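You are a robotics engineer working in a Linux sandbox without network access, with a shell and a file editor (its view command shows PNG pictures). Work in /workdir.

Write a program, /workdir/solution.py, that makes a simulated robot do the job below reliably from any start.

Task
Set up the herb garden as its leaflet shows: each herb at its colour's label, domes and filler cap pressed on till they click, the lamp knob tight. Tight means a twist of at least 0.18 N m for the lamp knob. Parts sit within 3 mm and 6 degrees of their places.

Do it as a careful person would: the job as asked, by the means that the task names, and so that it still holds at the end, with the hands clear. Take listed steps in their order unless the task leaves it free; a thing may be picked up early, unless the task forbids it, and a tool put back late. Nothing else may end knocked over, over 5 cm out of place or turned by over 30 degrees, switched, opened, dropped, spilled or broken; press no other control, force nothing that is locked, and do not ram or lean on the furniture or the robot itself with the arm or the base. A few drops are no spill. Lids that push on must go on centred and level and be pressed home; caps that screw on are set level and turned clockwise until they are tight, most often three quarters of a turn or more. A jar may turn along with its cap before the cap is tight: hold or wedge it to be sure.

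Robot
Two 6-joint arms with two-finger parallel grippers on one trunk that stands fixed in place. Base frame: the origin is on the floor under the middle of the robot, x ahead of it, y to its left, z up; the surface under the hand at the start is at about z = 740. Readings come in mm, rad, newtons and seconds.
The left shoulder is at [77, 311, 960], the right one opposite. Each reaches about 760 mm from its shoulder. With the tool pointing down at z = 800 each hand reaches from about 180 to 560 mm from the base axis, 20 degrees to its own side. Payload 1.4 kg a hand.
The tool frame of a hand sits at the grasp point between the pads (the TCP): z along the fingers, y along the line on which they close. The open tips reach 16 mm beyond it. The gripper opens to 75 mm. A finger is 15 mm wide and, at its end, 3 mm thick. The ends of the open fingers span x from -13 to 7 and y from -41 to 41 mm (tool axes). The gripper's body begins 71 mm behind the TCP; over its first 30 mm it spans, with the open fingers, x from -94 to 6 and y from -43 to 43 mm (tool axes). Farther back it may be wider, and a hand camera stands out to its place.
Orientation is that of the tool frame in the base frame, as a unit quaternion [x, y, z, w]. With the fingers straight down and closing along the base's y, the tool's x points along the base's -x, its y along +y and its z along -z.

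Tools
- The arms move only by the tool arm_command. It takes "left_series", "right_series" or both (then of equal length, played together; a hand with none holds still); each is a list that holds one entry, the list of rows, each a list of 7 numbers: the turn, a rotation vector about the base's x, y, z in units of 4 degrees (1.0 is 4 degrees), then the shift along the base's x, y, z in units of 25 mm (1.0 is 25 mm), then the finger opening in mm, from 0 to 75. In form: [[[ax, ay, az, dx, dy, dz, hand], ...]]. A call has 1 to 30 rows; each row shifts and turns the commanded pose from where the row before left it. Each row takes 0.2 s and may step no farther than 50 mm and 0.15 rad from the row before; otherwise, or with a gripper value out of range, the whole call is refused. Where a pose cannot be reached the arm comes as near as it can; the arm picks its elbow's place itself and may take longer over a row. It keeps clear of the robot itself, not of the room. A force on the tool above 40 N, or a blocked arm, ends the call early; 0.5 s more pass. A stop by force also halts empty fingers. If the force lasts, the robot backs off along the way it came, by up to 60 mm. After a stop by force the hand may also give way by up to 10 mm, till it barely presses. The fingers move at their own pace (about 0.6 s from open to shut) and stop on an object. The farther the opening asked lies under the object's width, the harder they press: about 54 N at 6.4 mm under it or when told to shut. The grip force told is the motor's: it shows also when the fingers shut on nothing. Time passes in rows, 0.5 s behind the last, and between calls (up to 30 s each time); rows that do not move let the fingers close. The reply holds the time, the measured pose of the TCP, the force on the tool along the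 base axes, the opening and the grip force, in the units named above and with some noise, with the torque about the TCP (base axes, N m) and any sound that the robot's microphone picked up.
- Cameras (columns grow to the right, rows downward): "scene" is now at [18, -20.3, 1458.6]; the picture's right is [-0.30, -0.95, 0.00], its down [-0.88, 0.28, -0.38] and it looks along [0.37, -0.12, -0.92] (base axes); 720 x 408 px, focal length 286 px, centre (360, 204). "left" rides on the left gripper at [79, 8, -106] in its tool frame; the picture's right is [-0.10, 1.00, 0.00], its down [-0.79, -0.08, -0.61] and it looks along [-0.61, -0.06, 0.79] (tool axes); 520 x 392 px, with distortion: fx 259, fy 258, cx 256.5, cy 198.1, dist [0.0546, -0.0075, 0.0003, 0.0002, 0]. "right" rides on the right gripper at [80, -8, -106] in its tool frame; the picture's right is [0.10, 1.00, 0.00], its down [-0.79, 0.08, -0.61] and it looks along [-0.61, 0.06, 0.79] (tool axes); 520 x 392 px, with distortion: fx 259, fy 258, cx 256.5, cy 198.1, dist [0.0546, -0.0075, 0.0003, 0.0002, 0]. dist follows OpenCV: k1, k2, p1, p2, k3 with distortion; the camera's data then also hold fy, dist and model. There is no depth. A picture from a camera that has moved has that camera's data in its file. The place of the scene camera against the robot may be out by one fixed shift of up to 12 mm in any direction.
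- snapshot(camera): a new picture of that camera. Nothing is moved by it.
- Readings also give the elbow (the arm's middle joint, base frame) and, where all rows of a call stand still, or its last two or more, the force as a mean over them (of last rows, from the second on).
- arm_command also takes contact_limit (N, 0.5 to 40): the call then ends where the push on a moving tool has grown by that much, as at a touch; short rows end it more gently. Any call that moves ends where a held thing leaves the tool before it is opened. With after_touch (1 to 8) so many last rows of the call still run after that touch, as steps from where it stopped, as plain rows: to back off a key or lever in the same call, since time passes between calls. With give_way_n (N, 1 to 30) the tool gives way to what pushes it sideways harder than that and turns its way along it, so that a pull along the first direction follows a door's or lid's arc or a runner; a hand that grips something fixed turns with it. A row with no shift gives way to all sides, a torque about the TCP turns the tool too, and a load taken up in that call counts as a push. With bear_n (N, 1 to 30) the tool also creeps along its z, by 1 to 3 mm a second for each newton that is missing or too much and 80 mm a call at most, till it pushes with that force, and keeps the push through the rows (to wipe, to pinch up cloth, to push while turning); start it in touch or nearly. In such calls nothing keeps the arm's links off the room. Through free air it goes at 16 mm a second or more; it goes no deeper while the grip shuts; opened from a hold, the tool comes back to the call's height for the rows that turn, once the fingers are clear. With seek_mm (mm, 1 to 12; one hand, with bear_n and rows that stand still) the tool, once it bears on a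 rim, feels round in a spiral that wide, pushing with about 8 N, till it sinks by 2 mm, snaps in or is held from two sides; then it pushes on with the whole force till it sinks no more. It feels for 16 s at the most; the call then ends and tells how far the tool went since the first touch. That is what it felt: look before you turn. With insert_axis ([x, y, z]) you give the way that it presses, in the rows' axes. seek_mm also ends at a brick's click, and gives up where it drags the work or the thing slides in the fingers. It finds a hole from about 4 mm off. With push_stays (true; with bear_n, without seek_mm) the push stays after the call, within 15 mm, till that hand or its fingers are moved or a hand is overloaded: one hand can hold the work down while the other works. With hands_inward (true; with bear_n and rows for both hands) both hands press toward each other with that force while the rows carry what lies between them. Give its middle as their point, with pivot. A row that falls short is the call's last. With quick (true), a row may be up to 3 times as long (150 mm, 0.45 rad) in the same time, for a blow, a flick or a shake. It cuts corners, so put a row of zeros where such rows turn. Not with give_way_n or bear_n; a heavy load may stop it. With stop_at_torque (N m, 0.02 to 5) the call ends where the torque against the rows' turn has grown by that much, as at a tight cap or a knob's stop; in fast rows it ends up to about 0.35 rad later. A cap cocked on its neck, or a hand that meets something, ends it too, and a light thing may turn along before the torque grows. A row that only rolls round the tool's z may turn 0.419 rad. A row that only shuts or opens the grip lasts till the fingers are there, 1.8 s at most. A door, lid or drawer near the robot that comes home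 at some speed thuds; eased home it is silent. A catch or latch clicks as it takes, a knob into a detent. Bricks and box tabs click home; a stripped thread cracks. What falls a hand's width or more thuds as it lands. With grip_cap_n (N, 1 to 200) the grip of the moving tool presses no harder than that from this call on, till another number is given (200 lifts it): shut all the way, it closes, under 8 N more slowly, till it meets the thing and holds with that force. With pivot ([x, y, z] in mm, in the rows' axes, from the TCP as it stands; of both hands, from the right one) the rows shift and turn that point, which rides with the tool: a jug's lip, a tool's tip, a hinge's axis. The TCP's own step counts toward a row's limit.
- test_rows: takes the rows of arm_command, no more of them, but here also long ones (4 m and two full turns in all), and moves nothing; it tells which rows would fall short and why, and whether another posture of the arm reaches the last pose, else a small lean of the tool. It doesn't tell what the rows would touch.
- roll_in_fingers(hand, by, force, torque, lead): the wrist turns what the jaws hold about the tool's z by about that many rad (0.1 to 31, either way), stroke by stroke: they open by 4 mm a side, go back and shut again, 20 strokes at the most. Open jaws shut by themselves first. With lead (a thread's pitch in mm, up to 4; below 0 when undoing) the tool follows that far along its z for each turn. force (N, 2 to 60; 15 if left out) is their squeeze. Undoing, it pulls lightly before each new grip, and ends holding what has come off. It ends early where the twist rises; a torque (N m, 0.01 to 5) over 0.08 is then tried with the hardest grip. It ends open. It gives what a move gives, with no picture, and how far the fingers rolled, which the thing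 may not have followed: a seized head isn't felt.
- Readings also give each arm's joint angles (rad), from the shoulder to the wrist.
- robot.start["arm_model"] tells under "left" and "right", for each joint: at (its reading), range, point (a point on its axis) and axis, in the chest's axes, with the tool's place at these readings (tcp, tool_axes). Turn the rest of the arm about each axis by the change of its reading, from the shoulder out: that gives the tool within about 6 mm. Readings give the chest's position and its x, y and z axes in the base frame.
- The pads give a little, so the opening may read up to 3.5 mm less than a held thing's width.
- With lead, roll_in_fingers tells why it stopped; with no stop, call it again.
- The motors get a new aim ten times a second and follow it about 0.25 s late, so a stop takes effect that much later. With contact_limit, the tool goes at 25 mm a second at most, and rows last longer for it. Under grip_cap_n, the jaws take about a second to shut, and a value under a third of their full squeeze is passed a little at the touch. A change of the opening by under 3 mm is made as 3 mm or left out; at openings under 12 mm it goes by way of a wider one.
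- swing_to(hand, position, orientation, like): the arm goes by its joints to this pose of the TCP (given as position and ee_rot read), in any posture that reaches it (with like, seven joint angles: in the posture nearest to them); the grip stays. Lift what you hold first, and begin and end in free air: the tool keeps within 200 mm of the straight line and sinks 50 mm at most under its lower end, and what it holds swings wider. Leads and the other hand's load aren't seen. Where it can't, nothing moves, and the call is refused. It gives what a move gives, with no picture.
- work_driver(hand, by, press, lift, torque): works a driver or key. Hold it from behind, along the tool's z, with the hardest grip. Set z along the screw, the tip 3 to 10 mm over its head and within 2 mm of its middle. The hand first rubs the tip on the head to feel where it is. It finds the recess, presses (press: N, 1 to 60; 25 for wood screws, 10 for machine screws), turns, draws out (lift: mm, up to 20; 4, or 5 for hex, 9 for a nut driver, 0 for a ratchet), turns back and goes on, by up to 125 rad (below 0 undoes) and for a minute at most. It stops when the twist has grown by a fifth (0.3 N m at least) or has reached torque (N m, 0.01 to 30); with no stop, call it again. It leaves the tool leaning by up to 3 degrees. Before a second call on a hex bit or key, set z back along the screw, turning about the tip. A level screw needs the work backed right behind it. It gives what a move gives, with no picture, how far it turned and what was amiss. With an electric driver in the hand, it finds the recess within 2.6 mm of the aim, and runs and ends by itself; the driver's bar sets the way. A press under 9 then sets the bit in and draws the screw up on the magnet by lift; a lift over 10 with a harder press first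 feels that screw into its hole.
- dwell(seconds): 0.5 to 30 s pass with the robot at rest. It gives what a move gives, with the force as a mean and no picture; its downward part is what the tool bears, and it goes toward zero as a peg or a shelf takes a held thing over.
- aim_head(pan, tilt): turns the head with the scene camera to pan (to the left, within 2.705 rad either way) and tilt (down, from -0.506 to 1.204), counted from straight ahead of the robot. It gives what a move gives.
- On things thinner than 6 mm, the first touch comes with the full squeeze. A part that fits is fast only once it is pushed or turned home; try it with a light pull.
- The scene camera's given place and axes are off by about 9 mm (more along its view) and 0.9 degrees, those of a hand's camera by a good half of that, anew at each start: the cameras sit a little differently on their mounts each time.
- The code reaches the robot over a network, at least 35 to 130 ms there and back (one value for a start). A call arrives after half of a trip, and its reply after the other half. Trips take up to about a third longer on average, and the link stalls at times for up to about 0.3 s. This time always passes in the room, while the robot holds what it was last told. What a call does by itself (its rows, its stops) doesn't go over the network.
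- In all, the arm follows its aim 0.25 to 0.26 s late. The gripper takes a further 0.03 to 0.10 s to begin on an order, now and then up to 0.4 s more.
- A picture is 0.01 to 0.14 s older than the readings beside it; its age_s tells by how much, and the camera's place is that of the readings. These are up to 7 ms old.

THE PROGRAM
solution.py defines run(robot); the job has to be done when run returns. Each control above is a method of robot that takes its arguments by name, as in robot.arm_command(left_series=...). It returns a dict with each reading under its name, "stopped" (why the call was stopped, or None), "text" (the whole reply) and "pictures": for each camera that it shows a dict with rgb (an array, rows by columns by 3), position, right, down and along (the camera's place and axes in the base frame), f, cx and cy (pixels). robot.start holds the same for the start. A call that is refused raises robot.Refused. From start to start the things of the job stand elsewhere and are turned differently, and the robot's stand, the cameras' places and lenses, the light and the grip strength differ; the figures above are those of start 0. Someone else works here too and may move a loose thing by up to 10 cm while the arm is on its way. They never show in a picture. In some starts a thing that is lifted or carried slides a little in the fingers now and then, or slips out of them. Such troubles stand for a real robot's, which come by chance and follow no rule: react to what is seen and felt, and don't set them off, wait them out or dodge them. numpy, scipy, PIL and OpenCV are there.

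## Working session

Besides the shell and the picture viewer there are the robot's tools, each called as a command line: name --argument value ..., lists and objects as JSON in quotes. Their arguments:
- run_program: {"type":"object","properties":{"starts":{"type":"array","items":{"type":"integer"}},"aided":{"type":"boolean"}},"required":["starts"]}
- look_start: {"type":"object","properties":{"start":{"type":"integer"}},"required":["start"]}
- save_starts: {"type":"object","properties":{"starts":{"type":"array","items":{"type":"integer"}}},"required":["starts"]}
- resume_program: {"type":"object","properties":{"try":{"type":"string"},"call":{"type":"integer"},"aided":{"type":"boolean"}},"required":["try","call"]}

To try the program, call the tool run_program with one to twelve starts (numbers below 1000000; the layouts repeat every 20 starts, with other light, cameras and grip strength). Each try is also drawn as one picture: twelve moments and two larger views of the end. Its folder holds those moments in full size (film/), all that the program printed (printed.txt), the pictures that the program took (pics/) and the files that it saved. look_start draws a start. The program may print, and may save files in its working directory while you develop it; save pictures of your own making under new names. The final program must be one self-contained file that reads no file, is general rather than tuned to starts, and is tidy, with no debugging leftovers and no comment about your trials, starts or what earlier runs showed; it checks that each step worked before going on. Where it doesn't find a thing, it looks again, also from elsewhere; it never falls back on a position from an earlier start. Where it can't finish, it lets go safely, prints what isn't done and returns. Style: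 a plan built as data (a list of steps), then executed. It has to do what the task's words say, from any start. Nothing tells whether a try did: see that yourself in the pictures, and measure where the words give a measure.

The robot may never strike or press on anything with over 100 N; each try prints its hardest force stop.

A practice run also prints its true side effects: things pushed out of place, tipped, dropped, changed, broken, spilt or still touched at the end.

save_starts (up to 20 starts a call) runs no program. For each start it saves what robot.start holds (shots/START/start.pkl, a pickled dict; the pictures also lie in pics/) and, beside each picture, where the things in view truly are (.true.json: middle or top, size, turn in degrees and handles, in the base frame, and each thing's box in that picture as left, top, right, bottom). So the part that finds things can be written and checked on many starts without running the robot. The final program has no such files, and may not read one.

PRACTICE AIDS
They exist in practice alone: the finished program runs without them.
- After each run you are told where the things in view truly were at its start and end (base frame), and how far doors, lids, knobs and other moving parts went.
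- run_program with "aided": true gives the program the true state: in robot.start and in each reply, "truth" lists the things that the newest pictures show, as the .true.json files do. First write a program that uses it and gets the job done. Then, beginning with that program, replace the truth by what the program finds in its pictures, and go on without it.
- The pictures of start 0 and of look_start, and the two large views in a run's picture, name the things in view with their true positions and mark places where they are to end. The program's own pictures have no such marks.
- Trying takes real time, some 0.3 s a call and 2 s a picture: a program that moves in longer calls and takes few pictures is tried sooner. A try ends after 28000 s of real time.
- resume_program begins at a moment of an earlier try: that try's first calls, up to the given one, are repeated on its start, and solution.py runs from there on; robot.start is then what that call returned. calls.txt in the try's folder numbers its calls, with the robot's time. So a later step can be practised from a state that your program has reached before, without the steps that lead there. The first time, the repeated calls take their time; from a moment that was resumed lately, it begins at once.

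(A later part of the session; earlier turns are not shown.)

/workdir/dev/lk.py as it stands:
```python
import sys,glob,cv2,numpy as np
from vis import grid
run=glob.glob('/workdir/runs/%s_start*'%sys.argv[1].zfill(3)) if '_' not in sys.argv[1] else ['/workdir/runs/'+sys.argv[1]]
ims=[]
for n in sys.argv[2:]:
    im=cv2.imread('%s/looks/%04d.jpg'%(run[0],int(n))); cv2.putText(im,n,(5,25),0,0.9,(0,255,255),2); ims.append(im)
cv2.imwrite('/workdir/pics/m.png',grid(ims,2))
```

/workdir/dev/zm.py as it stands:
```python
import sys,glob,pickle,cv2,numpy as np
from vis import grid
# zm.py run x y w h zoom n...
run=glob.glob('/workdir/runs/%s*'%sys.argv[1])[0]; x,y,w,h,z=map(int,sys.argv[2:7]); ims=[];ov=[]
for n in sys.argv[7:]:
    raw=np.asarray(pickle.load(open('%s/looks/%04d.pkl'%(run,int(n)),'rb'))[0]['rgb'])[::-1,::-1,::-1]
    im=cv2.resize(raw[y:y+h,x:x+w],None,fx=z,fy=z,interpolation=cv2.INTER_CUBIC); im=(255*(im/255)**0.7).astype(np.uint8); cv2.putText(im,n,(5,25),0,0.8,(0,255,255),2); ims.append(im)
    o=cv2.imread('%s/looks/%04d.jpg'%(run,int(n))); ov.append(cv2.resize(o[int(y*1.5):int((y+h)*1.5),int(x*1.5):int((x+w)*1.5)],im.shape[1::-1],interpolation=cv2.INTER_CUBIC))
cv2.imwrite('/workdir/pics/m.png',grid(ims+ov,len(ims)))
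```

```bash
cd /workdir; awk '/== STEP 15 /,/== STEP 17 /' runs/017_start0/log.txt | cut -c1-200 | awk 'NR<26 || NR%4==0 || NR>52'; cd dev; python lk.py 017_start0 712 717 730 744
```

```text
== STEP 15 call 529 ['dome', (-26, -52, 65.8)]
531 724s take r tcp[438 -221 816] fix[1.2 -2.2 4.5 -1.1 0.5 0.9] w63.4 | dome 0.68/62 d[-0.9 0.1 0] E:dom[0 -1.5 -0.1]
537 730s take r tcp[439 -218 774] fix[-0.8 -1.9 -0.8 0.3 0.3 0.2] w63.4 | dome 0.77/66 d[-0.2 0 0] E:dom[-0.3 -1.5 -0.1]
539 732s take r tcp[440 -218 776] fix[-0.4 -0.1 -0.4 0 -0.1 -0] w46.0 | dome 0.65/57 d[-0.6 0.1 0] E:dom[-1.9 -0.7 -1.1]
542 739s lower r tcp[370 -86 897] fix[0.6 3.7 -0.9 0.7 -0.3 -0.8] w46.0 | tank 0.83/924 d[1.1 -0.1 0.2] | dome 0.00/12 rel[-26.9 -47.8 121.5][0.8 -0.1 0] E:dom[-0.7 1.2 -1.6]
544 742s lower r tcp[370 -89 852] fix[-0.6 0.4 -0.2 0.1 0 0.3] w47.6 | tank 0.89/861 d[0.1 -0.5 0.1] | dome 0.00/0 rel[-26.7 -50.7 76.1][0.3 0.1 0] E:dom[-1.2 -0.2 -2]
548 745s lower r tcp[371 -90 852] fix[0.2 -0.2 0.7 0.1 -0.1 0.1] w47.6 | tank 0.90/857 d[0 -0.1 -0] | dome 0.00/0 rel[-26.2 -51.4 76][0.2 0 0] E:dom[-0.8 0 -2.1]
550 747s lower r tcp[371 -91 843] fix[0.1 -0.3 -0.3 0 0.1 -0] w47.6 | tank 0.88/853 d[0 -0.1 -0] | dome 0.00/0 rel[-25.8 -52.5 66.9][-0.2 0.1 -0] E:dom[-0.4 0 -2.2]
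553 750s build r tcp[372 -92 873] fix[-0.7 0.1 -0.3 0 0 0.2] w58.5 | tank 0.87/834 d[0.2 -0.3 0.1] | dome 0.00/0 rel[-26.1 -52.2 66.9][-0.2 0.1 -0] E:dom[-0.4 0 -0.2]
556 756s press r tcp[376 -91 868] fix[0.9 -0.9 -0.3 0 0 -0.3] w0.0 | tank 0.90/858 d[-0.2 0.1 -0]
558 758s press r tcp[375 -91 867] fix[0.8 -0.7 -0.1 -0.1 0 -0.1] w0.0 | tank 0.91/857 d[0 0 -0]
  SOUND 561 heard: snap
== STEP 16 call 562 ['dome', (-26, 52, 65.8)]
564 768s take r tcp[441 -302 814] fix[2.2 -3.7 2.1 -1.1 -0.2 0.6] w63.2 | dome 0.74/65 d[0.1 -0.4 0] E:dom[1.2 -2.4 -0.1]
567 770s take r tcp[439 -301 773] fix[-0.5 0.1 -1 0 0.3 -0] w63.2 | dome 0.65/66 d[0.3 0.1 0] E:dom[1.5 -2.3 -0.1]
571 774s take r tcp[442 -301 776] fix[-1.4 -1.3 -0.5 0.3 -0.1 -0.2] w63.2 | dome 0.71/66 d[-0.5 0 0] E:dom[0.9 -2.3 -0.1]
573 775s take r tcp[440 -301 775] fix[0 -0.5 1 0.1 -0.3 -0.1] w63.2 | dome 0.72/65 d[-0.1 -0.1 0] E:dom[0.8 -2.3 -0.1]
575 777s take r tcp[443 -301 772] fix[3.3 0.1 -2.9 -0.1 -0.4 0.3] w46.0 | dome 0.83/58 d[-0.7 0 0] E:dom[0.1 -2.6 -0.1]
578 786s lower r tcp[369 19 884] fix[-4.7 6.4 0.1 0.9 1 -0.5] w46.0 | tank 0.83/681 d[0 0.5 0.1] | dome 0.68/19 rel[-29 57 112.1][0.8 0.7 0] E:dom[-64.5 5.4 46]
582 790s lower r tcp[369 14 847] fix[-1.6 2 -0.2 0.1 0 0.3] w47.3 | tank 0.86/582 d[-0.1 -0.1 -0.2] | dome 0.90/10 rel[-29.2 51.4 74.9][-0.1 0.5 -0] E:dom[-64.7 0 8.8]
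586 794s lower r tcp[371 13 846] fix[-0.1 -0.5 -0.2 -0.1 0 -0.1] w47.3 | tank 0.86/593 d[-0.1 0.1 -0] | dome 0.90/10 rel[-26.7 51 74.5][-0.1 0 -0] E:dom[-62.5 -0.2 8.4]
590 797s lower r tcp[372 14 847] fix[0.5 -0.1 0.8 0 -0.1 -0.1] w47.3 | tank 0.85/584 d[-0.1 0.1 -0] | dome 0.89/9 rel[-26 51.5 75.1][0 0 0] E:dom[-61.8 0.4 9]
592 799s lower r tcp[373 15 845] fix[1.4 -1.1 0 0.1 0 -0.3] w47.3 | tank 0.85/584 d[0 0.1 -0] | dome 1.00/9 rel[-24.5 52.8 73.2][0.4 -0.4 -0] E:dom[-60.4 1.6 7.1]
597 804s lower r tcp[370 14 846] fix[-0.6 0 -0.3 -0.1 0.1 0.1] w47.3 | tank 0.86/594 d[0 0 0] | dome 1.00/10 rel[-27.3 51.3 74.3][-0.3 0.3 -0] E:dom[-63.1 0.2 8.2]
601 807s lower r tcp[370 14 848] fix[-0.2 0.2 -0.3 0.1 0.1 -0] w47.3 | tank 0.86/576 d[0 -0.2 -0.1] | dome 0.90/10 rel[-27.5 51.1 75.7][-0.1 0.2 -0] E:dom[-63.3 -0.1 9.6]
611 816s lower r tcp[372 14 846] fix[0.2 -0.6 -1 -0.1 0.1 -0.1] w47.3 | tank 0.85/594 d[0.1 0 0.1] | dome 0.70/10 rel[-25.9 51.6 74][-0.3 0.1 -0] E:dom[-61.8 0.5 7.9]
624 828s lower r tcp[371 14 848] fix[-0.2 -0.4 -0.1 0 0.1 0] w47.3 | tank 0.86/571 d[0 -0.1 -0] | dome 1.00/9 rel[-26.9 51.8 76.1][0.2 0 0] E:dom[-62.8 0.4 10]
639 841s lower r tcp[372 16 847] fix[-0.2 0.7 0.4 0 -0.2 0.1] w47.3 | tank 0.86/599 d[-0.1 0.1 0] | dome 0.99/9 rel[-25.5 53.8 75.2][0.1 -0.2 -0] E:dom[-61.5 2.5 9.1]
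654 855s lower r tcp[372 13 847] fix[0.6 -0.4 -0.4 0 0 -0.1] w47.3 | tank 0.85/592 d[0 0 -0] | dome 0.89/10 rel[-25.2 50.4 75][0 0.1 -0] E:dom[-61.2 -0.8 8.9]
667 866s lower r tcp[373 16 849] fix[0.1 -0.4 -0.2 0 0 -0] w47.3 | tank 0.82/616 d[0 0 0] | dome 0.95/9 rel[-24.4 54.1 77][0.1 -0.2 -0] E:dom[-60.3 2.9 10.9]
677 876s lower r tcp[371 15 842] fix[0.1 0.2 0.6 0 -0.1 0.2] w47.3 | tank 0.85/589 d[0.3 0 0.1] | dome 0.60/10 rel[-27 53 70.4][-0.2 -0.4 0] E:dom[-62.9 1.7 4.3]
689 887s lower r tcp[372 14 842] fix[0.5 -0.4 0 0.1 0 -0.2] w47.3 | tank 0.85/613 d[0 0 0] | dome 0.62/8 rel[-25.8 51.3 69.6][0.2 0 -0] E:dom[-61.7 0.3 3.5]
691 888s lower r tcp[371 14 840] fix[0.9 -1.1 -0.3 0 0.1 -0.1] w47.6 | tank 0.85/629 d[0.1 0.1 0.1] | dome 0.67/9 rel[-26.9 51 68.1][-0.1 0.1 -0] E:dom[-62.6 0.1 2]
693 890s lower r tcp[371 14 840] fix[0.3 0.3 1 0.1 -0.1 -0.1] w47.3 | tank 0.84/618 d[0.1 -0.2 -0.1] | dome 0.67/9 rel[-27.2 51 67.7][-0.2 0 0] E:dom[-62.9 0 1.6]
695 892s lower r tcp[371 14 836] fix[-0.7 0.6 -0.1 0.1 0 0.1] w47.6 | tank 0.82/626 d[0 0 0] | dome 0.00/9 rel[-27 51.2 64.2][0.1 -0.2 -0] E:dom[-62.8 0.1 -1.9]
699 897s build r tcp[370 13 868] fix[-0.3 -0.3 -0.6 -0.3 0 -0.1] w58.8 | tank 0.85/593 d[0.1 0 0] | dome 1.00/11 rel[-26.3 51.7 67.5][0.4 -0.2 -0] E:dom[-62.1 0.5 1.4]
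704 905s press r tcp[373 16 866] fix[-0.8 -0.1 -0.3 0.2 -0.1 0.2] w0.0 | tank 0.86/553 d[-0.2 -0.3 0]
  SOUND 708 heard: snap
== STEP 17 call 709 ['mast', (85, 0, 6)]
```

View /workdir/pics/m.png

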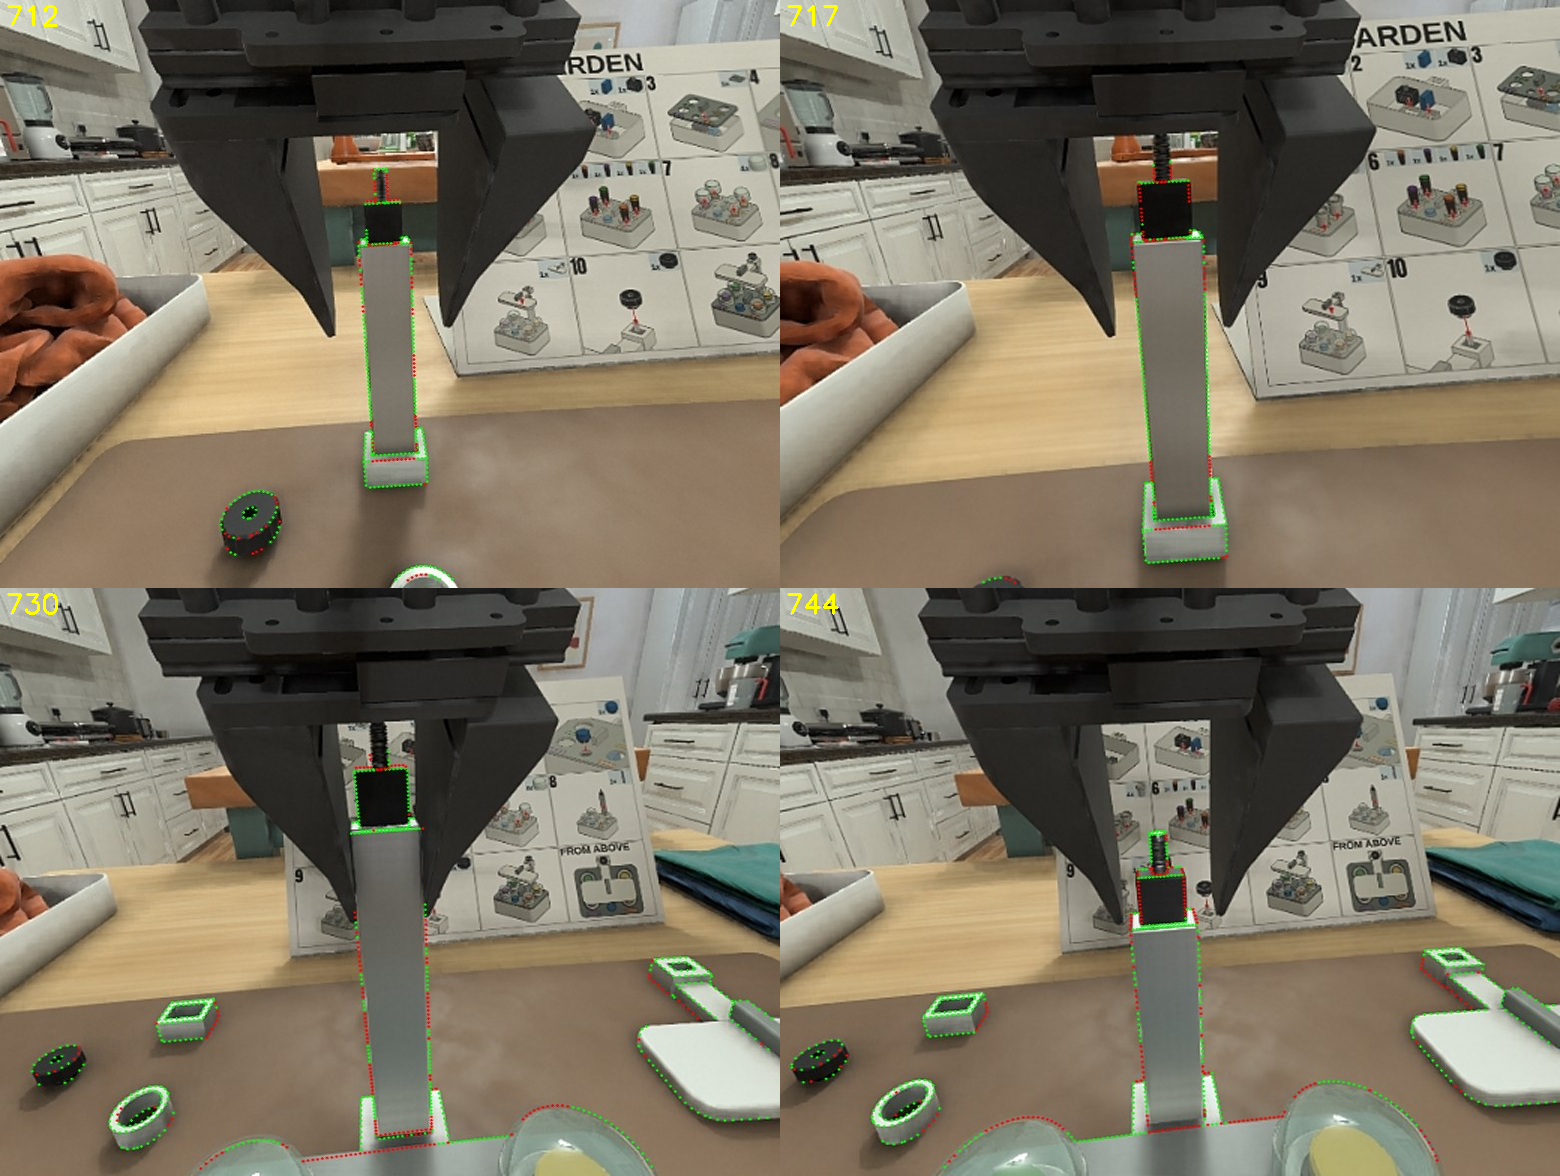

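```bash
cd /workdir/dev; python zm.py 017_start0 195 140 140 150 3 575 590 592 677 695; cp ../pics/m.png ../pics/m2.png; python lk.py 017_start0 573 487
```

```text
(no output)
```

View /workdir/pics/m2.png

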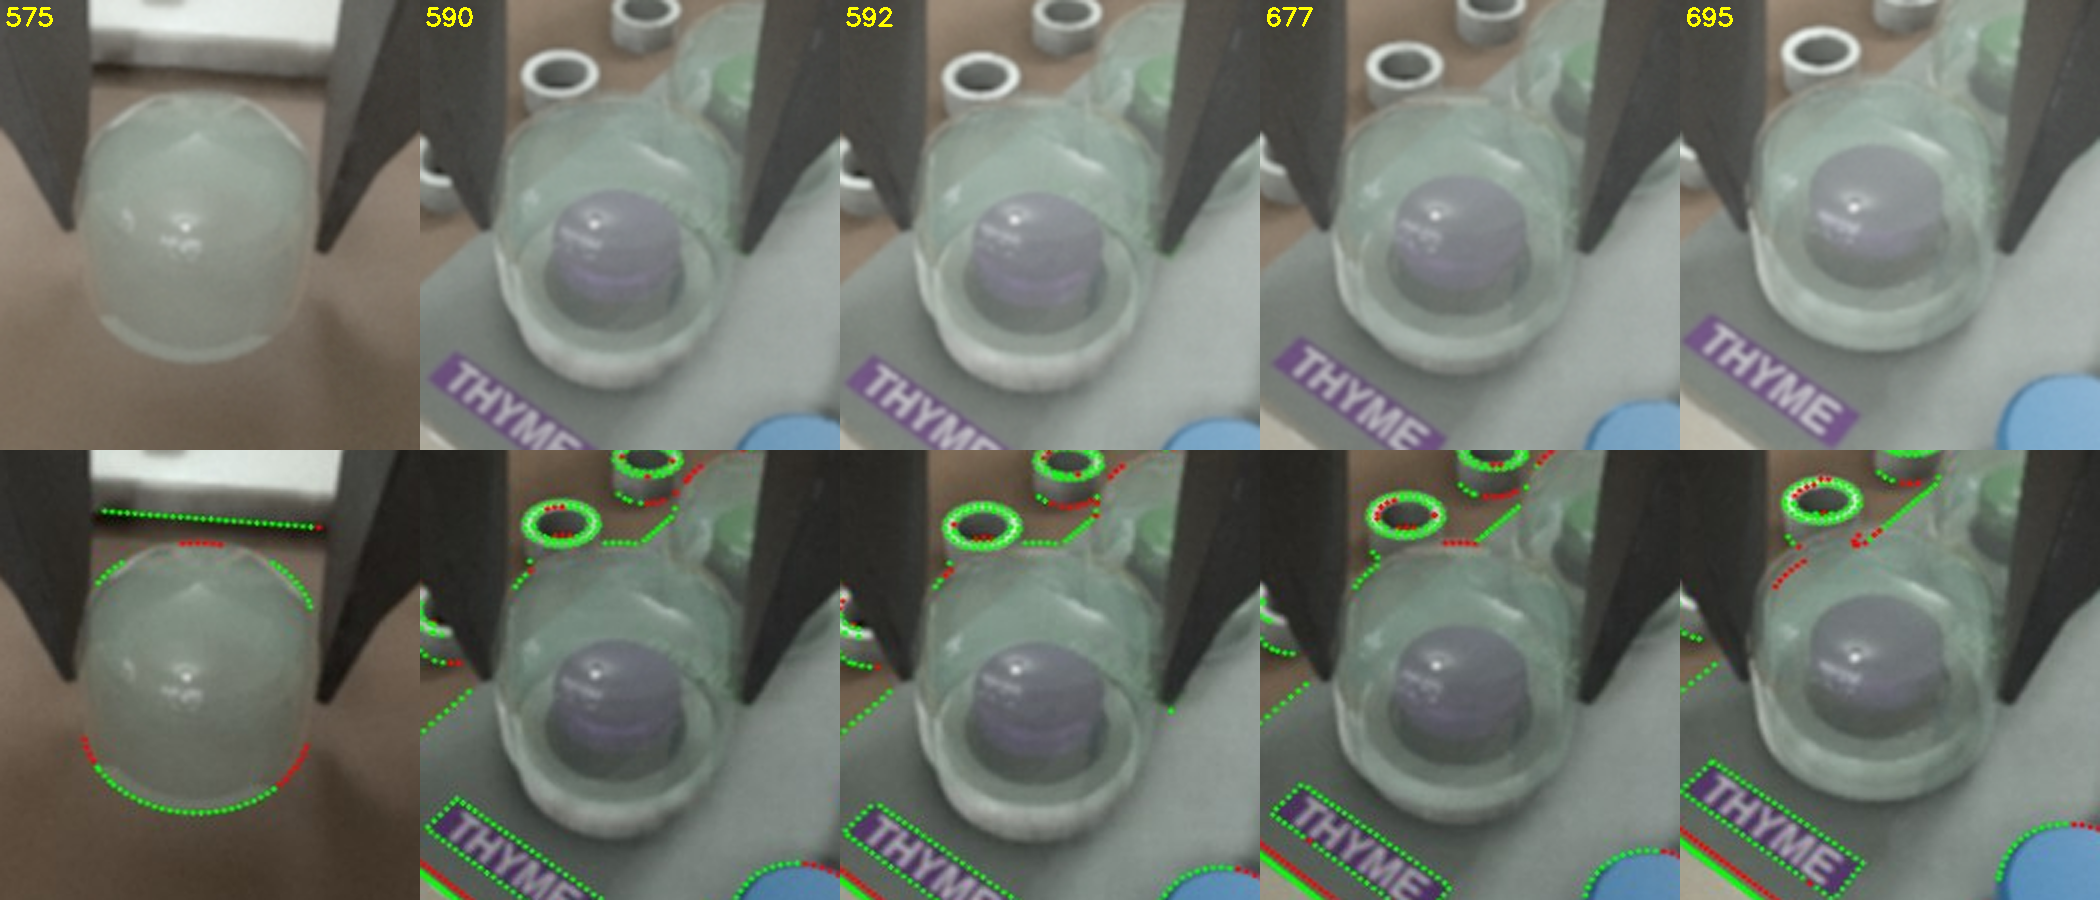

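View /workdir/pics/m.png

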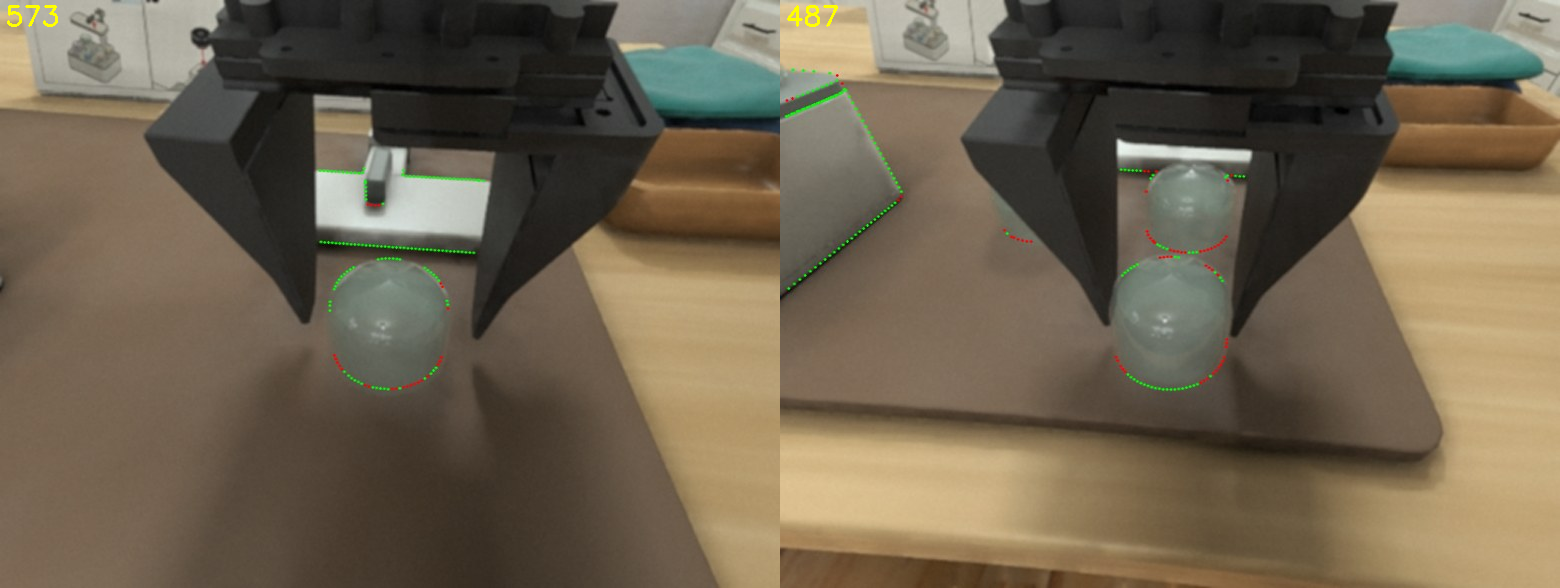

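```bash
cd /workdir; ls; ls src dev; wc -l src/*.py; cat solution.py; cat src/a_geom.py src/b_kit.py
```

```text
dev
pics
runs
shots
solution.py
src
start0
tab.py
dev:
__pycache__
ba.py
ba1.pkl
ba2.pkl
ba2.py
base.py
cam.py
crop.py
dims.json
ed.py
fing.pkl
geo2.py
harness.py
kin.py
kitp.py
lk.py
mont.py
survey.pkl
t1.py
t10.py
t11.py
t12.py
t13.py
t14.py
t15.py
t16.py
t17.py
t18.py
t19.py
t2.py
t20.py
t21.py
t22.py
t23.py
t24.py
t25.py
t3.py
t4.py
t5.py
t6.py
t7.py
t8.py
t9.py
vis.py
zm.py
zr.py

src:
__pycache__
a_geom.py
b_kit.py
c_chain.py
d_sight.py
e_arm.py
f_bench.py
g_way.py
h_skills.py
i_job.py
  290 src/a_geom.py
  117 src/b_kit.py
   53 src/c_chain.py
  185 src/d_sight.py
  120 src/e_arm.py
  220 src/f_bench.py
  116 src/g_way.py
  137 src/h_skills.py
   56 src/i_job.py
 1294 total
import sys; sys.path[:0]=['/workdir/src','/workdir/dev']
import harness
def run(robot):
    harness.main(robot,resume='015_start0',first=14,last=17)
import functools
import itertools

import cv2
import numpy as np
from scipy.ndimage import maximum_filter1d
from scipy.spatial import ConvexHull
from scipy.spatial.transform import Rotation

# ---------------------------------------------------------------- poses (4 x 4, mm)

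UP = np.array([0.0, 0.0, 1.0])
TABLE = 745.0                                             # roughly; the pictures tell the rest


def pose(at=(0, 0, 0), turn=None):
    T = np.eye(4)
    T[:3, 3] = at
    if turn is not None:
        T[:3, :3] = turn
    return T


def spin(vector):
    return cv2.Rodrigues(np.asarray(vector, float))[0]


def spin_of(turn):
    return Rotation.from_matrix(turn[:3, :3]).as_rotvec()


def about(axis, degrees):
    return spin(np.eye(3)["xyz".index(axis)] * np.radians(degrees))


def inverse(T):
    return pose(-T[:3, :3].T @ T[:3, 3], T[:3, :3].T)


def carry(T, points):
    return np.asarray(points, float) @ T[:3, :3].T + T[:3, 3]


def nudged(T, step):
    """T shifted by step[:3] and turned about its own origin by step[3:], in the outer axes."""
    return pose(T[:3, 3] + step[:3], spin(step[3:]) @ T[:3, :3])


def between(A, B):
    """The step that nudges A to B."""
    return np.r_[B[:3, 3] - A[:3, 3], spin_of(B[:3, :3] @ A[:3, :3].T)]


def yaw_of(T):
    return np.degrees(np.arctan2(-T[0, 1], T[1, 1]))


def lean_of(T):
    return np.degrees(np.arccos(np.clip(T[2, 2], -1, 1)))


def raised(T, height):
    return pose(height * UP) @ T


def unit(v):
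    return v / (np.linalg.norm(v, axis=-1, keepdims=True) + 1e-12)


# ---------------------------------------------------------------- shapes

MAT, GLASS = (122, 98, 80), (134, 134, 120)


def ring(radius, z, half=(0, 0), at=(0, 0), n=10):
    """The line at `radius` round a rectangle of `half` sides: a circle, a rounded or (n = 0) a sharp rectangle."""
    points = []
    for k, sign in enumerate(np.array([(1, 1), (-1, 1), (-1, -1), (1, -1)])):
        if n == 0:
            points.append(sign * (np.array(half) + radius))
            continue
        for a in (k + np.arange(n + any(half)) / n) * np.pi / 2:
            points.append(sign * half + radius * np.array([np.cos(a), np.sin(a)]))
    return np.c_[np.array(points) + at, np.full(len(points), float(z))]


def sweep(profile, half=(0, 0), at=(0, 0), n=10, tube=False):
    """A solid from rings (radius, z), listed from the bottom out, up and in again."""
    rings = [ring(r, z, half, at, n) for r, z in profile]
    m, count = len(rings[0]), len(rings)
    faces = []
    for k in range(count if tube else count - 1):
        a, b = k * m, (k + 1) % count * m
        for i in range(m):
            j = (i + 1) % m
            faces += [(a + i, a + j, b + j), (a + i, b + j, b + i)]
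    if not tube:
        top = (count - 1) * m
        for i in range(1, m - 1):
            faces += [(0, i + 1, i), (top, top + i, top + i + 1)]
    return np.vstack(rings), np.array(faces)


def block(half, low, high, at=(0, 0)):
    return sweep([(0, low), (0, high)], half, at, 0)


def frame(half, wall, low, high, at=(0, 0)):
    return sweep([(0, low), (wall, low), (wall, high), (0, high)], half, at, 0, True)


def hull(points):
    points = np.array(points, float)
    h = ConvexHull(points, qhull_options="QJ")
    faces = h.simplices.copy()
    a, b, c = points[faces].transpose(1, 0, 2)
    flip = np.sum(np.cross(b - a, c - a) * h.equations[:, :3], 1) < 0
    faces[flip] = faces[flip, ::-1]
    return points, faces


def patch(line):
    """A flat mark that looks up: a label, or the mouth of a hole."""
    return line + 0.02 * UP, np.array([(0, i, i + 1) for i in range(1, len(line) - 1)])


class Shape:
    """Coloured solids; gives the edges that a camera would see, and what a ray meets."""

    def __init__(self, solids):
        self.clear = solids[0][0] == GLASS
        starts = np.cumsum([0] + [len(points) for _, (points, _) in solids])
        self.points = np.vstack([points for _, (points, _) in solids])
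        self.faces = np.vstack([faces + start for (_, (_, faces)), start in zip(solids, starts)])
        self.colours = np.vstack([np.tile(colour, (len(faces), 1)) for colour, (_, faces) in solids]).astype(float)
        a, b, c = self.points[self.faces].transpose(1, 0, 2)
        self.normals = unit(np.cross(b - a, c - a))
        sides = {}
        for k, face in enumerate(self.faces.tolist()):
            for i, j in zip(face, face[1:] + face[:1]):
                sides[i, j] = k
        edges = np.array([(i, j, k, sides.get((j, i), k)) for (i, j), k in sides.items() if i < j or (j, i) not in sides])
        bend = np.sum(self.normals[edges[:, 2]] * self.normals[edges[:, 3]], 1)
        bend[edges[:, 2] == edges[:, 3]] = 0
        edges, self.sharp = edges[bend < 0.99999], bend[bend < 0.99999] < 0.6
        self.ends, self.left, self.right = edges[:, :2], self.normals[edges[:, 2]], self.normals[edges[:, 3]]
        self.middle = (self.points.min(0) + self.points.max(0)) / 2
        self.radius = np.linalg.norm(self.points - self.middle, axis=1).max()

    def outline(self, eye, focal, spacing):
        """Edge numbers and places along them, about `spacing` pixels apart, seen from `eye`."""
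        a, b = self.points[self.ends].transpose(1, 0, 2)
        sight = eye - (a + b) / 2
        distance = np.maximum(np.linalg.norm(sight, axis=1), 30)
        left, right = np.sum(self.left * sight, 1) > 0, np.sum(self.right * sight, 1) > 0
        seen = np.flatnonzero((left != right) | (self.sharp & left & right))
        length = np.linalg.norm(np.cross((b - a)[seen], unit(sight[seen])), axis=1) * focal / distance[seen]
        total = np.r_[0, np.cumsum(length)]
        marks = np.arange(spacing / 2, total[-1], spacing)
        k = np.searchsorted(total, marks) - 1
        return seen[k], (marks - total[k]) / length[k]

    @functools.lru_cache(maxsize=None)
    def skin(self, spacing):
        """Points all over the faces, about so far apart."""
        found = []
        for a, b, c in self.points[self.faces]:
            n = int(np.linalg.norm([b - a, c - b, a - c], axis=1).max() / spacing * 2) + 1
            i, j = np.nonzero(np.add.outer(range(n + 1), range(n + 1)) <= n)
            found.append(a + np.outer(i / n, b - a) + np.outer(j / n, c - a))
        found = np.vstack([self.points] + found)
        return found[np.unique(np.round(found / spacing), axis=0, return_index=True)[1]]

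    def cast(self, eye, rays):
        """For unit rays from `eye`: the numbers of those that meet a face, how far off, and which face."""
        towards = self.middle - eye
        near = np.flatnonzero(towards @ towards - np.maximum(rays @ towards, 0) ** 2 < self.radius ** 2)
        front = np.flatnonzero(np.sum((self.points[self.faces[:, 0]] - eye) * self.normals, 1) < 0)
        if not len(near) or not len(front):
            return near[:0], near[:0], near[:0]
        a, b, c = (self.points[self.faces[front]] - eye).transpose(1, 0, 2)
        u, v, w = (rays[near] @ np.cross(p, q).T for p, q in ((b, a), (c, b), (a, c)))
        i, j = np.nonzero((u >= 0) & (v >= 0) & (w >= 0))
        return near[i], np.sum(a * np.cross(c, b), 1)[j] / (u[i, j] + v[i, j] + w[i, j] + 1e-9), front[j]


def cast(things, eye, rays):
    """Distance, shaded colour and number (-1: none) of the first thing on each ray; things are (shape, pose)."""
    depth, colour, owner = np.full(len(rays), 1e4), np.tile(np.array(MAT, float), (len(rays), 1)), np.full(len(rays), -1)
    for k, (shape, T) in enumerate(things):
        i, far, face = shape.cast(carry(inverse(T), eye), rays @ T[:3, :3])
        order = np.argsort(-far)
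        order = order[far[order] < depth[i[order]]]
        i, face = i[order], face[order]
        depth[i], owner[i] = far[order], k
        colour[i] = shape.colours[face] * (1 - (0.15 if shape.clear else 0.38) * (1 - shape.normals[face] @ T[2, :3]))[:, None]
    return depth, colour, owner


# ---------------------------------------------------------------- pictures

def hues(colour):
    """Log brightness, redness and yellowness."""
    red, green, blue = np.moveaxis(np.maximum(np.asarray(colour, np.float32)[..., :3], 0), -1, 0)
    total = red + green + blue + 60
    return np.stack([np.log(total), (red - green) / total, (green - blue) / total], -1)


def kinship(seen, expected):
    """From 1 for hues that the same stuff shows in some light, to 0."""
    miss, vivid = (seen - expected) ** 2, 0.022 + 0.3 * np.linalg.norm(expected[..., 1:], axis=-1)
    return np.exp(-0.5 * (miss[..., 0] / 0.3 ** 2 + (miss[..., 1] + miss[..., 2]) / vivid ** 2))


class Picture:
    """tone holds the colours, balanced on the mat, and as a fourth channel the green tint of clear plastic."""

    def __init__(self, data):
        self.rgb = np.asarray(data["rgb"])
        self.height, self.width = self.rgb.shape[:2]
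        self.focal = np.array([data["f"], data.get("fy", data["f"])], float)
        self.centre = np.array([data["cx"], data["cy"]], float) - 0.5 * ("dist" not in data)
        self.dist = np.array(data.get("dist", np.zeros(5)), float)
        axes = np.array([data["right"], data["down"], data["along"]], float).T
        self.told = pose(data["position"], Rotation.from_matrix(axes).as_matrix())
        self.pose = self.told
        tone = cv2.GaussianBlur(self.rgb.astype(np.float32), (0, 0), 0.6)
        grid = np.mgrid[4:self.width:6, 4:self.height:6].reshape(2, -1).T
        x, y, _ = self.on_level(grid, TABLE).T
        colours = tone[grid[:, 1], grid[:, 0]][(np.abs(x - 480) < 200) & (np.abs(y) < 360)]
        mat = np.array(MAT) * (0.97, 1.04, 1.08)
        for width in (0.03, 0.02, 0.015, 0.015):
            weight = np.exp(-0.5 * np.sum(((hues(colours) - hues(mat)) / [10 * width, width, width]) ** 2, 1))
            mat = (weight @ colours + 10 * mat) / (weight.sum() + 10)
        tone *= MAT / mat
        tint = cv2.GaussianBlur(np.clip(-2000 * hues(tone)[..., 1], -160, 10), (0, 0), 1.2)
        self.tone = np.dstack([tone, tint])

    def blurred(self, sigma):
        return cv2.GaussianBlur(self.tone, (0, 0), max(sigma, 0.1))

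    def pixels(self, local):
        """Pixels of points given in the camera's frame."""
        flat = local[..., :2] / np.maximum(local[..., 2:], 1e-3)
        r2 = np.minimum(np.sum(flat ** 2, -1, keepdims=True), 3)
        k1, k2, p1, p2, k3 = self.dist
        x, y = flat[..., :1], flat[..., 1:]
        skew = np.concatenate([2 * p1 * x * y + p2 * (r2 + 2 * x * x), p1 * (r2 + 2 * y * y) + 2 * p2 * x * y], -1)
        return (flat * (1 + r2 * (k1 + r2 * (k2 + r2 * k3))) + skew) * self.focal + self.centre

    def project(self, points):
        return self.pixels(carry(inverse(self.pose), points))

    def rays(self, pixels):
        K = np.array([[self.focal[0], 0, self.centre[0]], [0, self.focal[1], self.centre[1]], [0, 0, 1]])
        flat = cv2.undistortPoints(np.asarray(pixels, float).reshape(-1, 1, 2), K, self.dist)[:, 0]
        return unit(np.c_[flat, np.ones(len(flat))] @ self.pose[:3, :3].T)

    def on_level(self, pixels, z):
        rays, eye = self.rays(pixels), self.pose[:3, 3]
        return eye + rays * ((z - eye[2]) / np.minimum(rays[:, 2:], -1e-3))

    def inside(self, pixels, border=3):
        return np.all((pixels > border) & (pixels < [self.width - 1 - border, self.height - 1 - border]), -1)

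    def sample(self, pixels, image=None):
        pixels = np.asarray(pixels, np.float32)
        grid = pixels.reshape(len(pixels), -1, 2)
        image = self.tone if image is None else image
        out = np.vstack([cv2.remap(image, g[..., 0], g[..., 1], cv2.INTER_LINEAR, borderMode=cv2.BORDER_REPLICATE)
                         for g in np.array_split(grid, len(grid) // 30000 + 1)])
        return out.reshape(pixels.shape[:-1] + image.shape[2:])

    def edges(self, pixels, normals, contrast, reach, floor=2.0):
        """For each point the offset of the likeliest edge along its normal, and that edge's weight (0: none)."""
        steps = np.arange(-reach - 1, reach + 1.01, 0.5)
        line = pixels[:, None] + steps[:, None] * normals[:, None]
        side = 1.2 * normals[:, None, ::-1] * [1, -1]
        colour = (self.sample(line - side) + self.sample(line) + self.sample(line + side)) / 3
        change = colour[:, 2:] - colour[:, :-2]
        known = np.linalg.norm(contrast, axis=1, keepdims=True) > 12
        slope = np.where(known, np.einsum("nkc,nc->nk", change, unit(contrast)), np.linalg.norm(change[..., :3], axis=2)) / 3 ** 0.5
        before, at, after, steps = slope[:, :-2], slope[:, 1:-1], slope[:, 2:], steps[2:-2]
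        peak = (at >= before) & (at > after) & (at > floor)
        merit = peak * np.sqrt(np.abs(at)) * np.exp(-0.5 * (steps / (0.6 * reach)) ** 2)
        row, k = np.arange(len(pixels)), merit.argmax(1)
        before, at, after = before[row, k], at[row, k], after[row, k]
        offset = steps[k] + 0.25 * (after - before) / np.maximum(2 * at - before - after, 1e-6)
        found = peak[row, k]
        return np.where(found, offset, 0), found * np.where(known[:, 0], 1, 0.3) * at ** 2 / (at ** 2 + (2.5 * floor) ** 2)
from a_geom import *

# ---------------------------------------------------------------- the kit (mm; origins at the middle of the foot, x to the back)

WHITE, PALE, GREY, BLACK = (245, 236, 225), (180, 172, 160), (153, 153, 143), (66, 63, 60)
STEEL, SHEEN, RUBBER, HOLE = (170, 165, 155), (235, 205, 180), (48, 48, 48), (60, 49, 40)
BLUE, FOAM, SOIL = (80, 135, 182), (42, 102, 152), (50, 34, 22)
HERBS = {"basil": (80, 150, 68), "dill": (234, 185, 57), "thyme": (144, 91, 163), "chive": (234, 126, 59)}
HOLES = [(36, -52), (36, 52), (-26, -52), (-26, 52)]
LABELS = [(5.2, -52.2), (5.2, 52.2), (-58.4, -52.2), (-58.4, 52.2)]
FILLER, SOCKET, PUMP_POCKET, FILTER_POCKET = (-44, 0), (85, 0), (0, 22), (0, -24)
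TANK, RIM, FLOOR, DECK_TOP = (68.1, 88.2), 58, 6, 12


def slab(half, corner, profile, at=(0, 0), n=5):
    return sweep([(corner + out, z) for out, z in profile], np.subtract(half, corner), at, n)


def handle(half, x, low, high):
    return slab(half, 2.5, [(0, low), (0, high - 2.5), (-0.7, high - 0.7), (-2.4, high)], (x, 0), 2)


def deck_solids(herbs=()):
    return ([(GREY, slab(TANK, 16, [(0, 7), (0, DECK_TOP)])), (GREY, handle((18.4, 5), 7, DECK_TOP, 29)),
             (HOLE, patch(ring(10.2, DECK_TOP, at=FILLER)))] + [(HOLE, patch(ring(16.6, DECK_TOP, at=at))) for at in HOLES]
            + [(HERBS[herb], patch(ring(0, DECK_TOP, (4.1, 18), at, 0))) for herb, at in zip(herbs, LABELS)])


class Kind:
    """A sort of part. folds: how many ways round it looks the same (0: round); tips: the height at which the fingertips
    hold it; widths: its width between them, by the tool's yaw on it; squeeze: the grip that it takes (N)."""

    def __init__(self, solids, count=1, folds=0, tips=None, widths=None, squeeze=None, hold=0):
        self.solids, self.shape, self.count, self.folds = solids, Shape(solids), count, folds
        self.tips, self.widths, self.squeeze, self.hold = tips, widths, squeeze, hold
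        self.height = self.shape.points[:, 2].max()


KIT = {
    "tank": Kind([(WHITE, slab(TANK, 16, [(0, 0), (0, RIM), (-4, RIM), (-4, FLOOR)])), (WHITE, frame((7.2, 12.5), 6.3, 20, 56, SOCKET)),
                  (PALE, patch(ring(12, FLOOR, np.subtract(TANK, 16), n=5))),
                  (GREY, frame((15, 21), 4, FLOOR, 16, PUMP_POCKET)), (GREY, frame((17.8, 7.9), 3, FLOOR, 17.7, FILTER_POCKET))],
                 folds=1, tips=36, widths={90: 4}, squeeze=50, hold=-66),
    "deck": Kind(deck_solids(), folds=1, tips=15, widths={0: 10}, squeeze=50, hold=3),
    "lamp": Kind([(WHITE, slab((31.5, 74.8), 14, [(-1.5, 0), (0, 1.5), (0, 10.6), (-1.5, 12.1)])), (GREY, handle((21, 5), 13.2, 12.1, 27)),
                  (WHITE, block((20.8, 13), 0, 11, (52, 0))), (WHITE, frame((5.4, 8.2), 7, 0, 18.5, SOCKET))],
                 folds=1, tips=14.5, widths={0: 10}, squeeze=50, hold=13.7),
    "mast": Kind([(SHEEN, block((7, 12), 0, 135.4)), (BLACK, block((4.8, 7.9), 135.4, 153.7)),
                  (STEEL, sweep([(2.8, 153.7), (2.8, 168)], n=4))], folds=2, tips=100, widths={0: 24, 90: 14}, squeeze=35),
    "pump": Kind([(BLACK, block((14, 19.8), 0, 31.2)), (GREY, sweep([(4.5, 31.2), (4.5, 44)], n=5))],
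                 folds=2, tips=16, widths={0: 40, 90: 28}, squeeze=25),
    "filter": Kind([(FOAM, block((17, 7), 0, 34))], folds=2, tips=18, widths={0: 14, 90: 34}, squeeze=25),
    "basket": Kind([(WHITE, sweep([(12.1, 0), (16.7, 38), (20.6, 38), (20.6, 45.8), (19.6, 47.6), (14.4, 47.6), (13.2, 46), (9.5, 4)]))],
                   count=4, tips=41, widths={0: 41}, squeeze=10),
    **{herb: Kind([(SOIL, sweep([(9.2, 0), (12.3, 36), (12.4, 50.2)])), (colour, sweep([(12.5, 50.2), (12.5, 56)]))],
                  tips=47, widths={0: 25}, squeeze=6) for herb, colour in HERBS.items()},
    "cap": Kind([(BLUE, sweep([(13, 8), (13, 18.8), (11.5, 20.5)])), (RUBBER, sweep([(9, 0), (9, 8)]))], tips=11, widths={0: 26}, squeeze=15),
    "knob": Kind([(BLACK, sweep([(7, 0), (7, 5.5), (12.3, 5.5), (12.3, 16)])), ((5, 5, 5), patch(ring(3, 16, n=5)))],
                 tips=5.5, widths={0: 24.5}, squeeze=25),
    "dome": Kind([(GLASS, sweep([(22.9, 0), (22.2, 23), (20.4, 28), (13.3, 33.8), (1, 35.8)]))],
                 count=4, tips=12, widths={0: 47}, squeeze=8),
    "holder": Kind([(STEEL, sweep([(11.2, 0), (14.6, 0), (14.6, 14), (11.2, 14)], tube=True))], count=0),
    "stand": Kind([(STEEL, frame((7.8, 12.9), 4, 0, 17.8))], count=0, folds=2),
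}
STANDS_IN = {"mast": "stand", **{herb: "holder" for herb in HERBS}}
MAST_IN_STAND = Shape(KIT["mast"].solids + KIT["stand"].solids)
TANK_IN_SHADE = Shape(KIT["tank"].solids[:2] + [(HOLE, patch(ring(16, RIM, np.subtract(TANK, 16), n=5)))])


class Thing:
    """Something in the room. host is the tank once the thing is built onto it."""

    def __init__(self, name, T, shape=None):
        self.name, self.kind, self.pose = name, KIT.get(name), T
        self.shape = shape or self.kind.shape
        self.host = None

    @property
    def middle(self):
        return carry(self.pose, self.shape.middle)

    def covers(self, other):
        """Whether the other's middle lies over this thing's ground plan."""
        plan = carry(self.pose, self.shape.points)[:, :2].astype(np.float32)
        return cv2.pointPolygonTest(cv2.convexHull(plan), other.middle[:2].tolist(), True) > -6


# ---------------------------------------------------------------- the hand (tool frame)

# Cuts through a finger: z, then x of its edges near to and far from the camera, then y of its inner and outer face.
FINGER = np.array([(-63.3, 8.6, -89.7, 3.1, 22.6), (-54.2, 7.7, -67.8, 2.7, 22.7), (-31, 6.1, -48.5, 2.3, 14.9),
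                   (-12.2, 6.1, -30.7, 0.7, 7), (15.7, 5.1, -7.6, 0, 2.6)])
TIP = np.array([-1.5, 0, 15.7])


def finger(side, pad=0.0):
    cuts = FINGER + pad * np.array([0.5, 1, -1, -1, 1])
    points = np.array([[(near, inner, z), (near, outer, z), (far, outer, z), (far, inner, z)] for z, near, far, inner, outer in cuts])
    faces = sweep([(0, z) for z in cuts[:, 0]], (1, 1), n=0)[1]
    return Shape([(RUBBER, (points.reshape(-1, 3) * [1, side, 1], faces[:, ::side]))])


FINGERS = {side: finger(side) for side in (1, -1)}
SCREENS = {side: finger(side, 1.0) for side in (1, -1)}
BODY = Shape([(RUBBER, block((53, 50), -101, -60, (-43, 0))), (RUBBER, block((45, 42), -190, -101, (-44, 0)))])
CAMERA = Shape([(RUBBER, hull([(x + dx, y, z + dz) for x, z, r in ((82, -109, 17), (5, -170, 10))
                               for dx in (-r, r) for dz in (-r, r) for y in (-r - 8, r + 8)]))])


def hand_parts(tool, width):
    """What of a hand hides things from its camera."""
    return [Thing("finger", tool @ pose((0, side * width / 2, 0)), SCREENS[side]) for side in (1, -1)] + [Thing("hand", tool, BODY)]


def hand_points(width):
    """Points all over a hand that is open so wide."""
    return np.vstack([FINGERS[side].skin(5) + (0, side * width / 2, 0) for side in (1, -1)] + [BODY.skin(12), CAMERA.skin(10)])
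```

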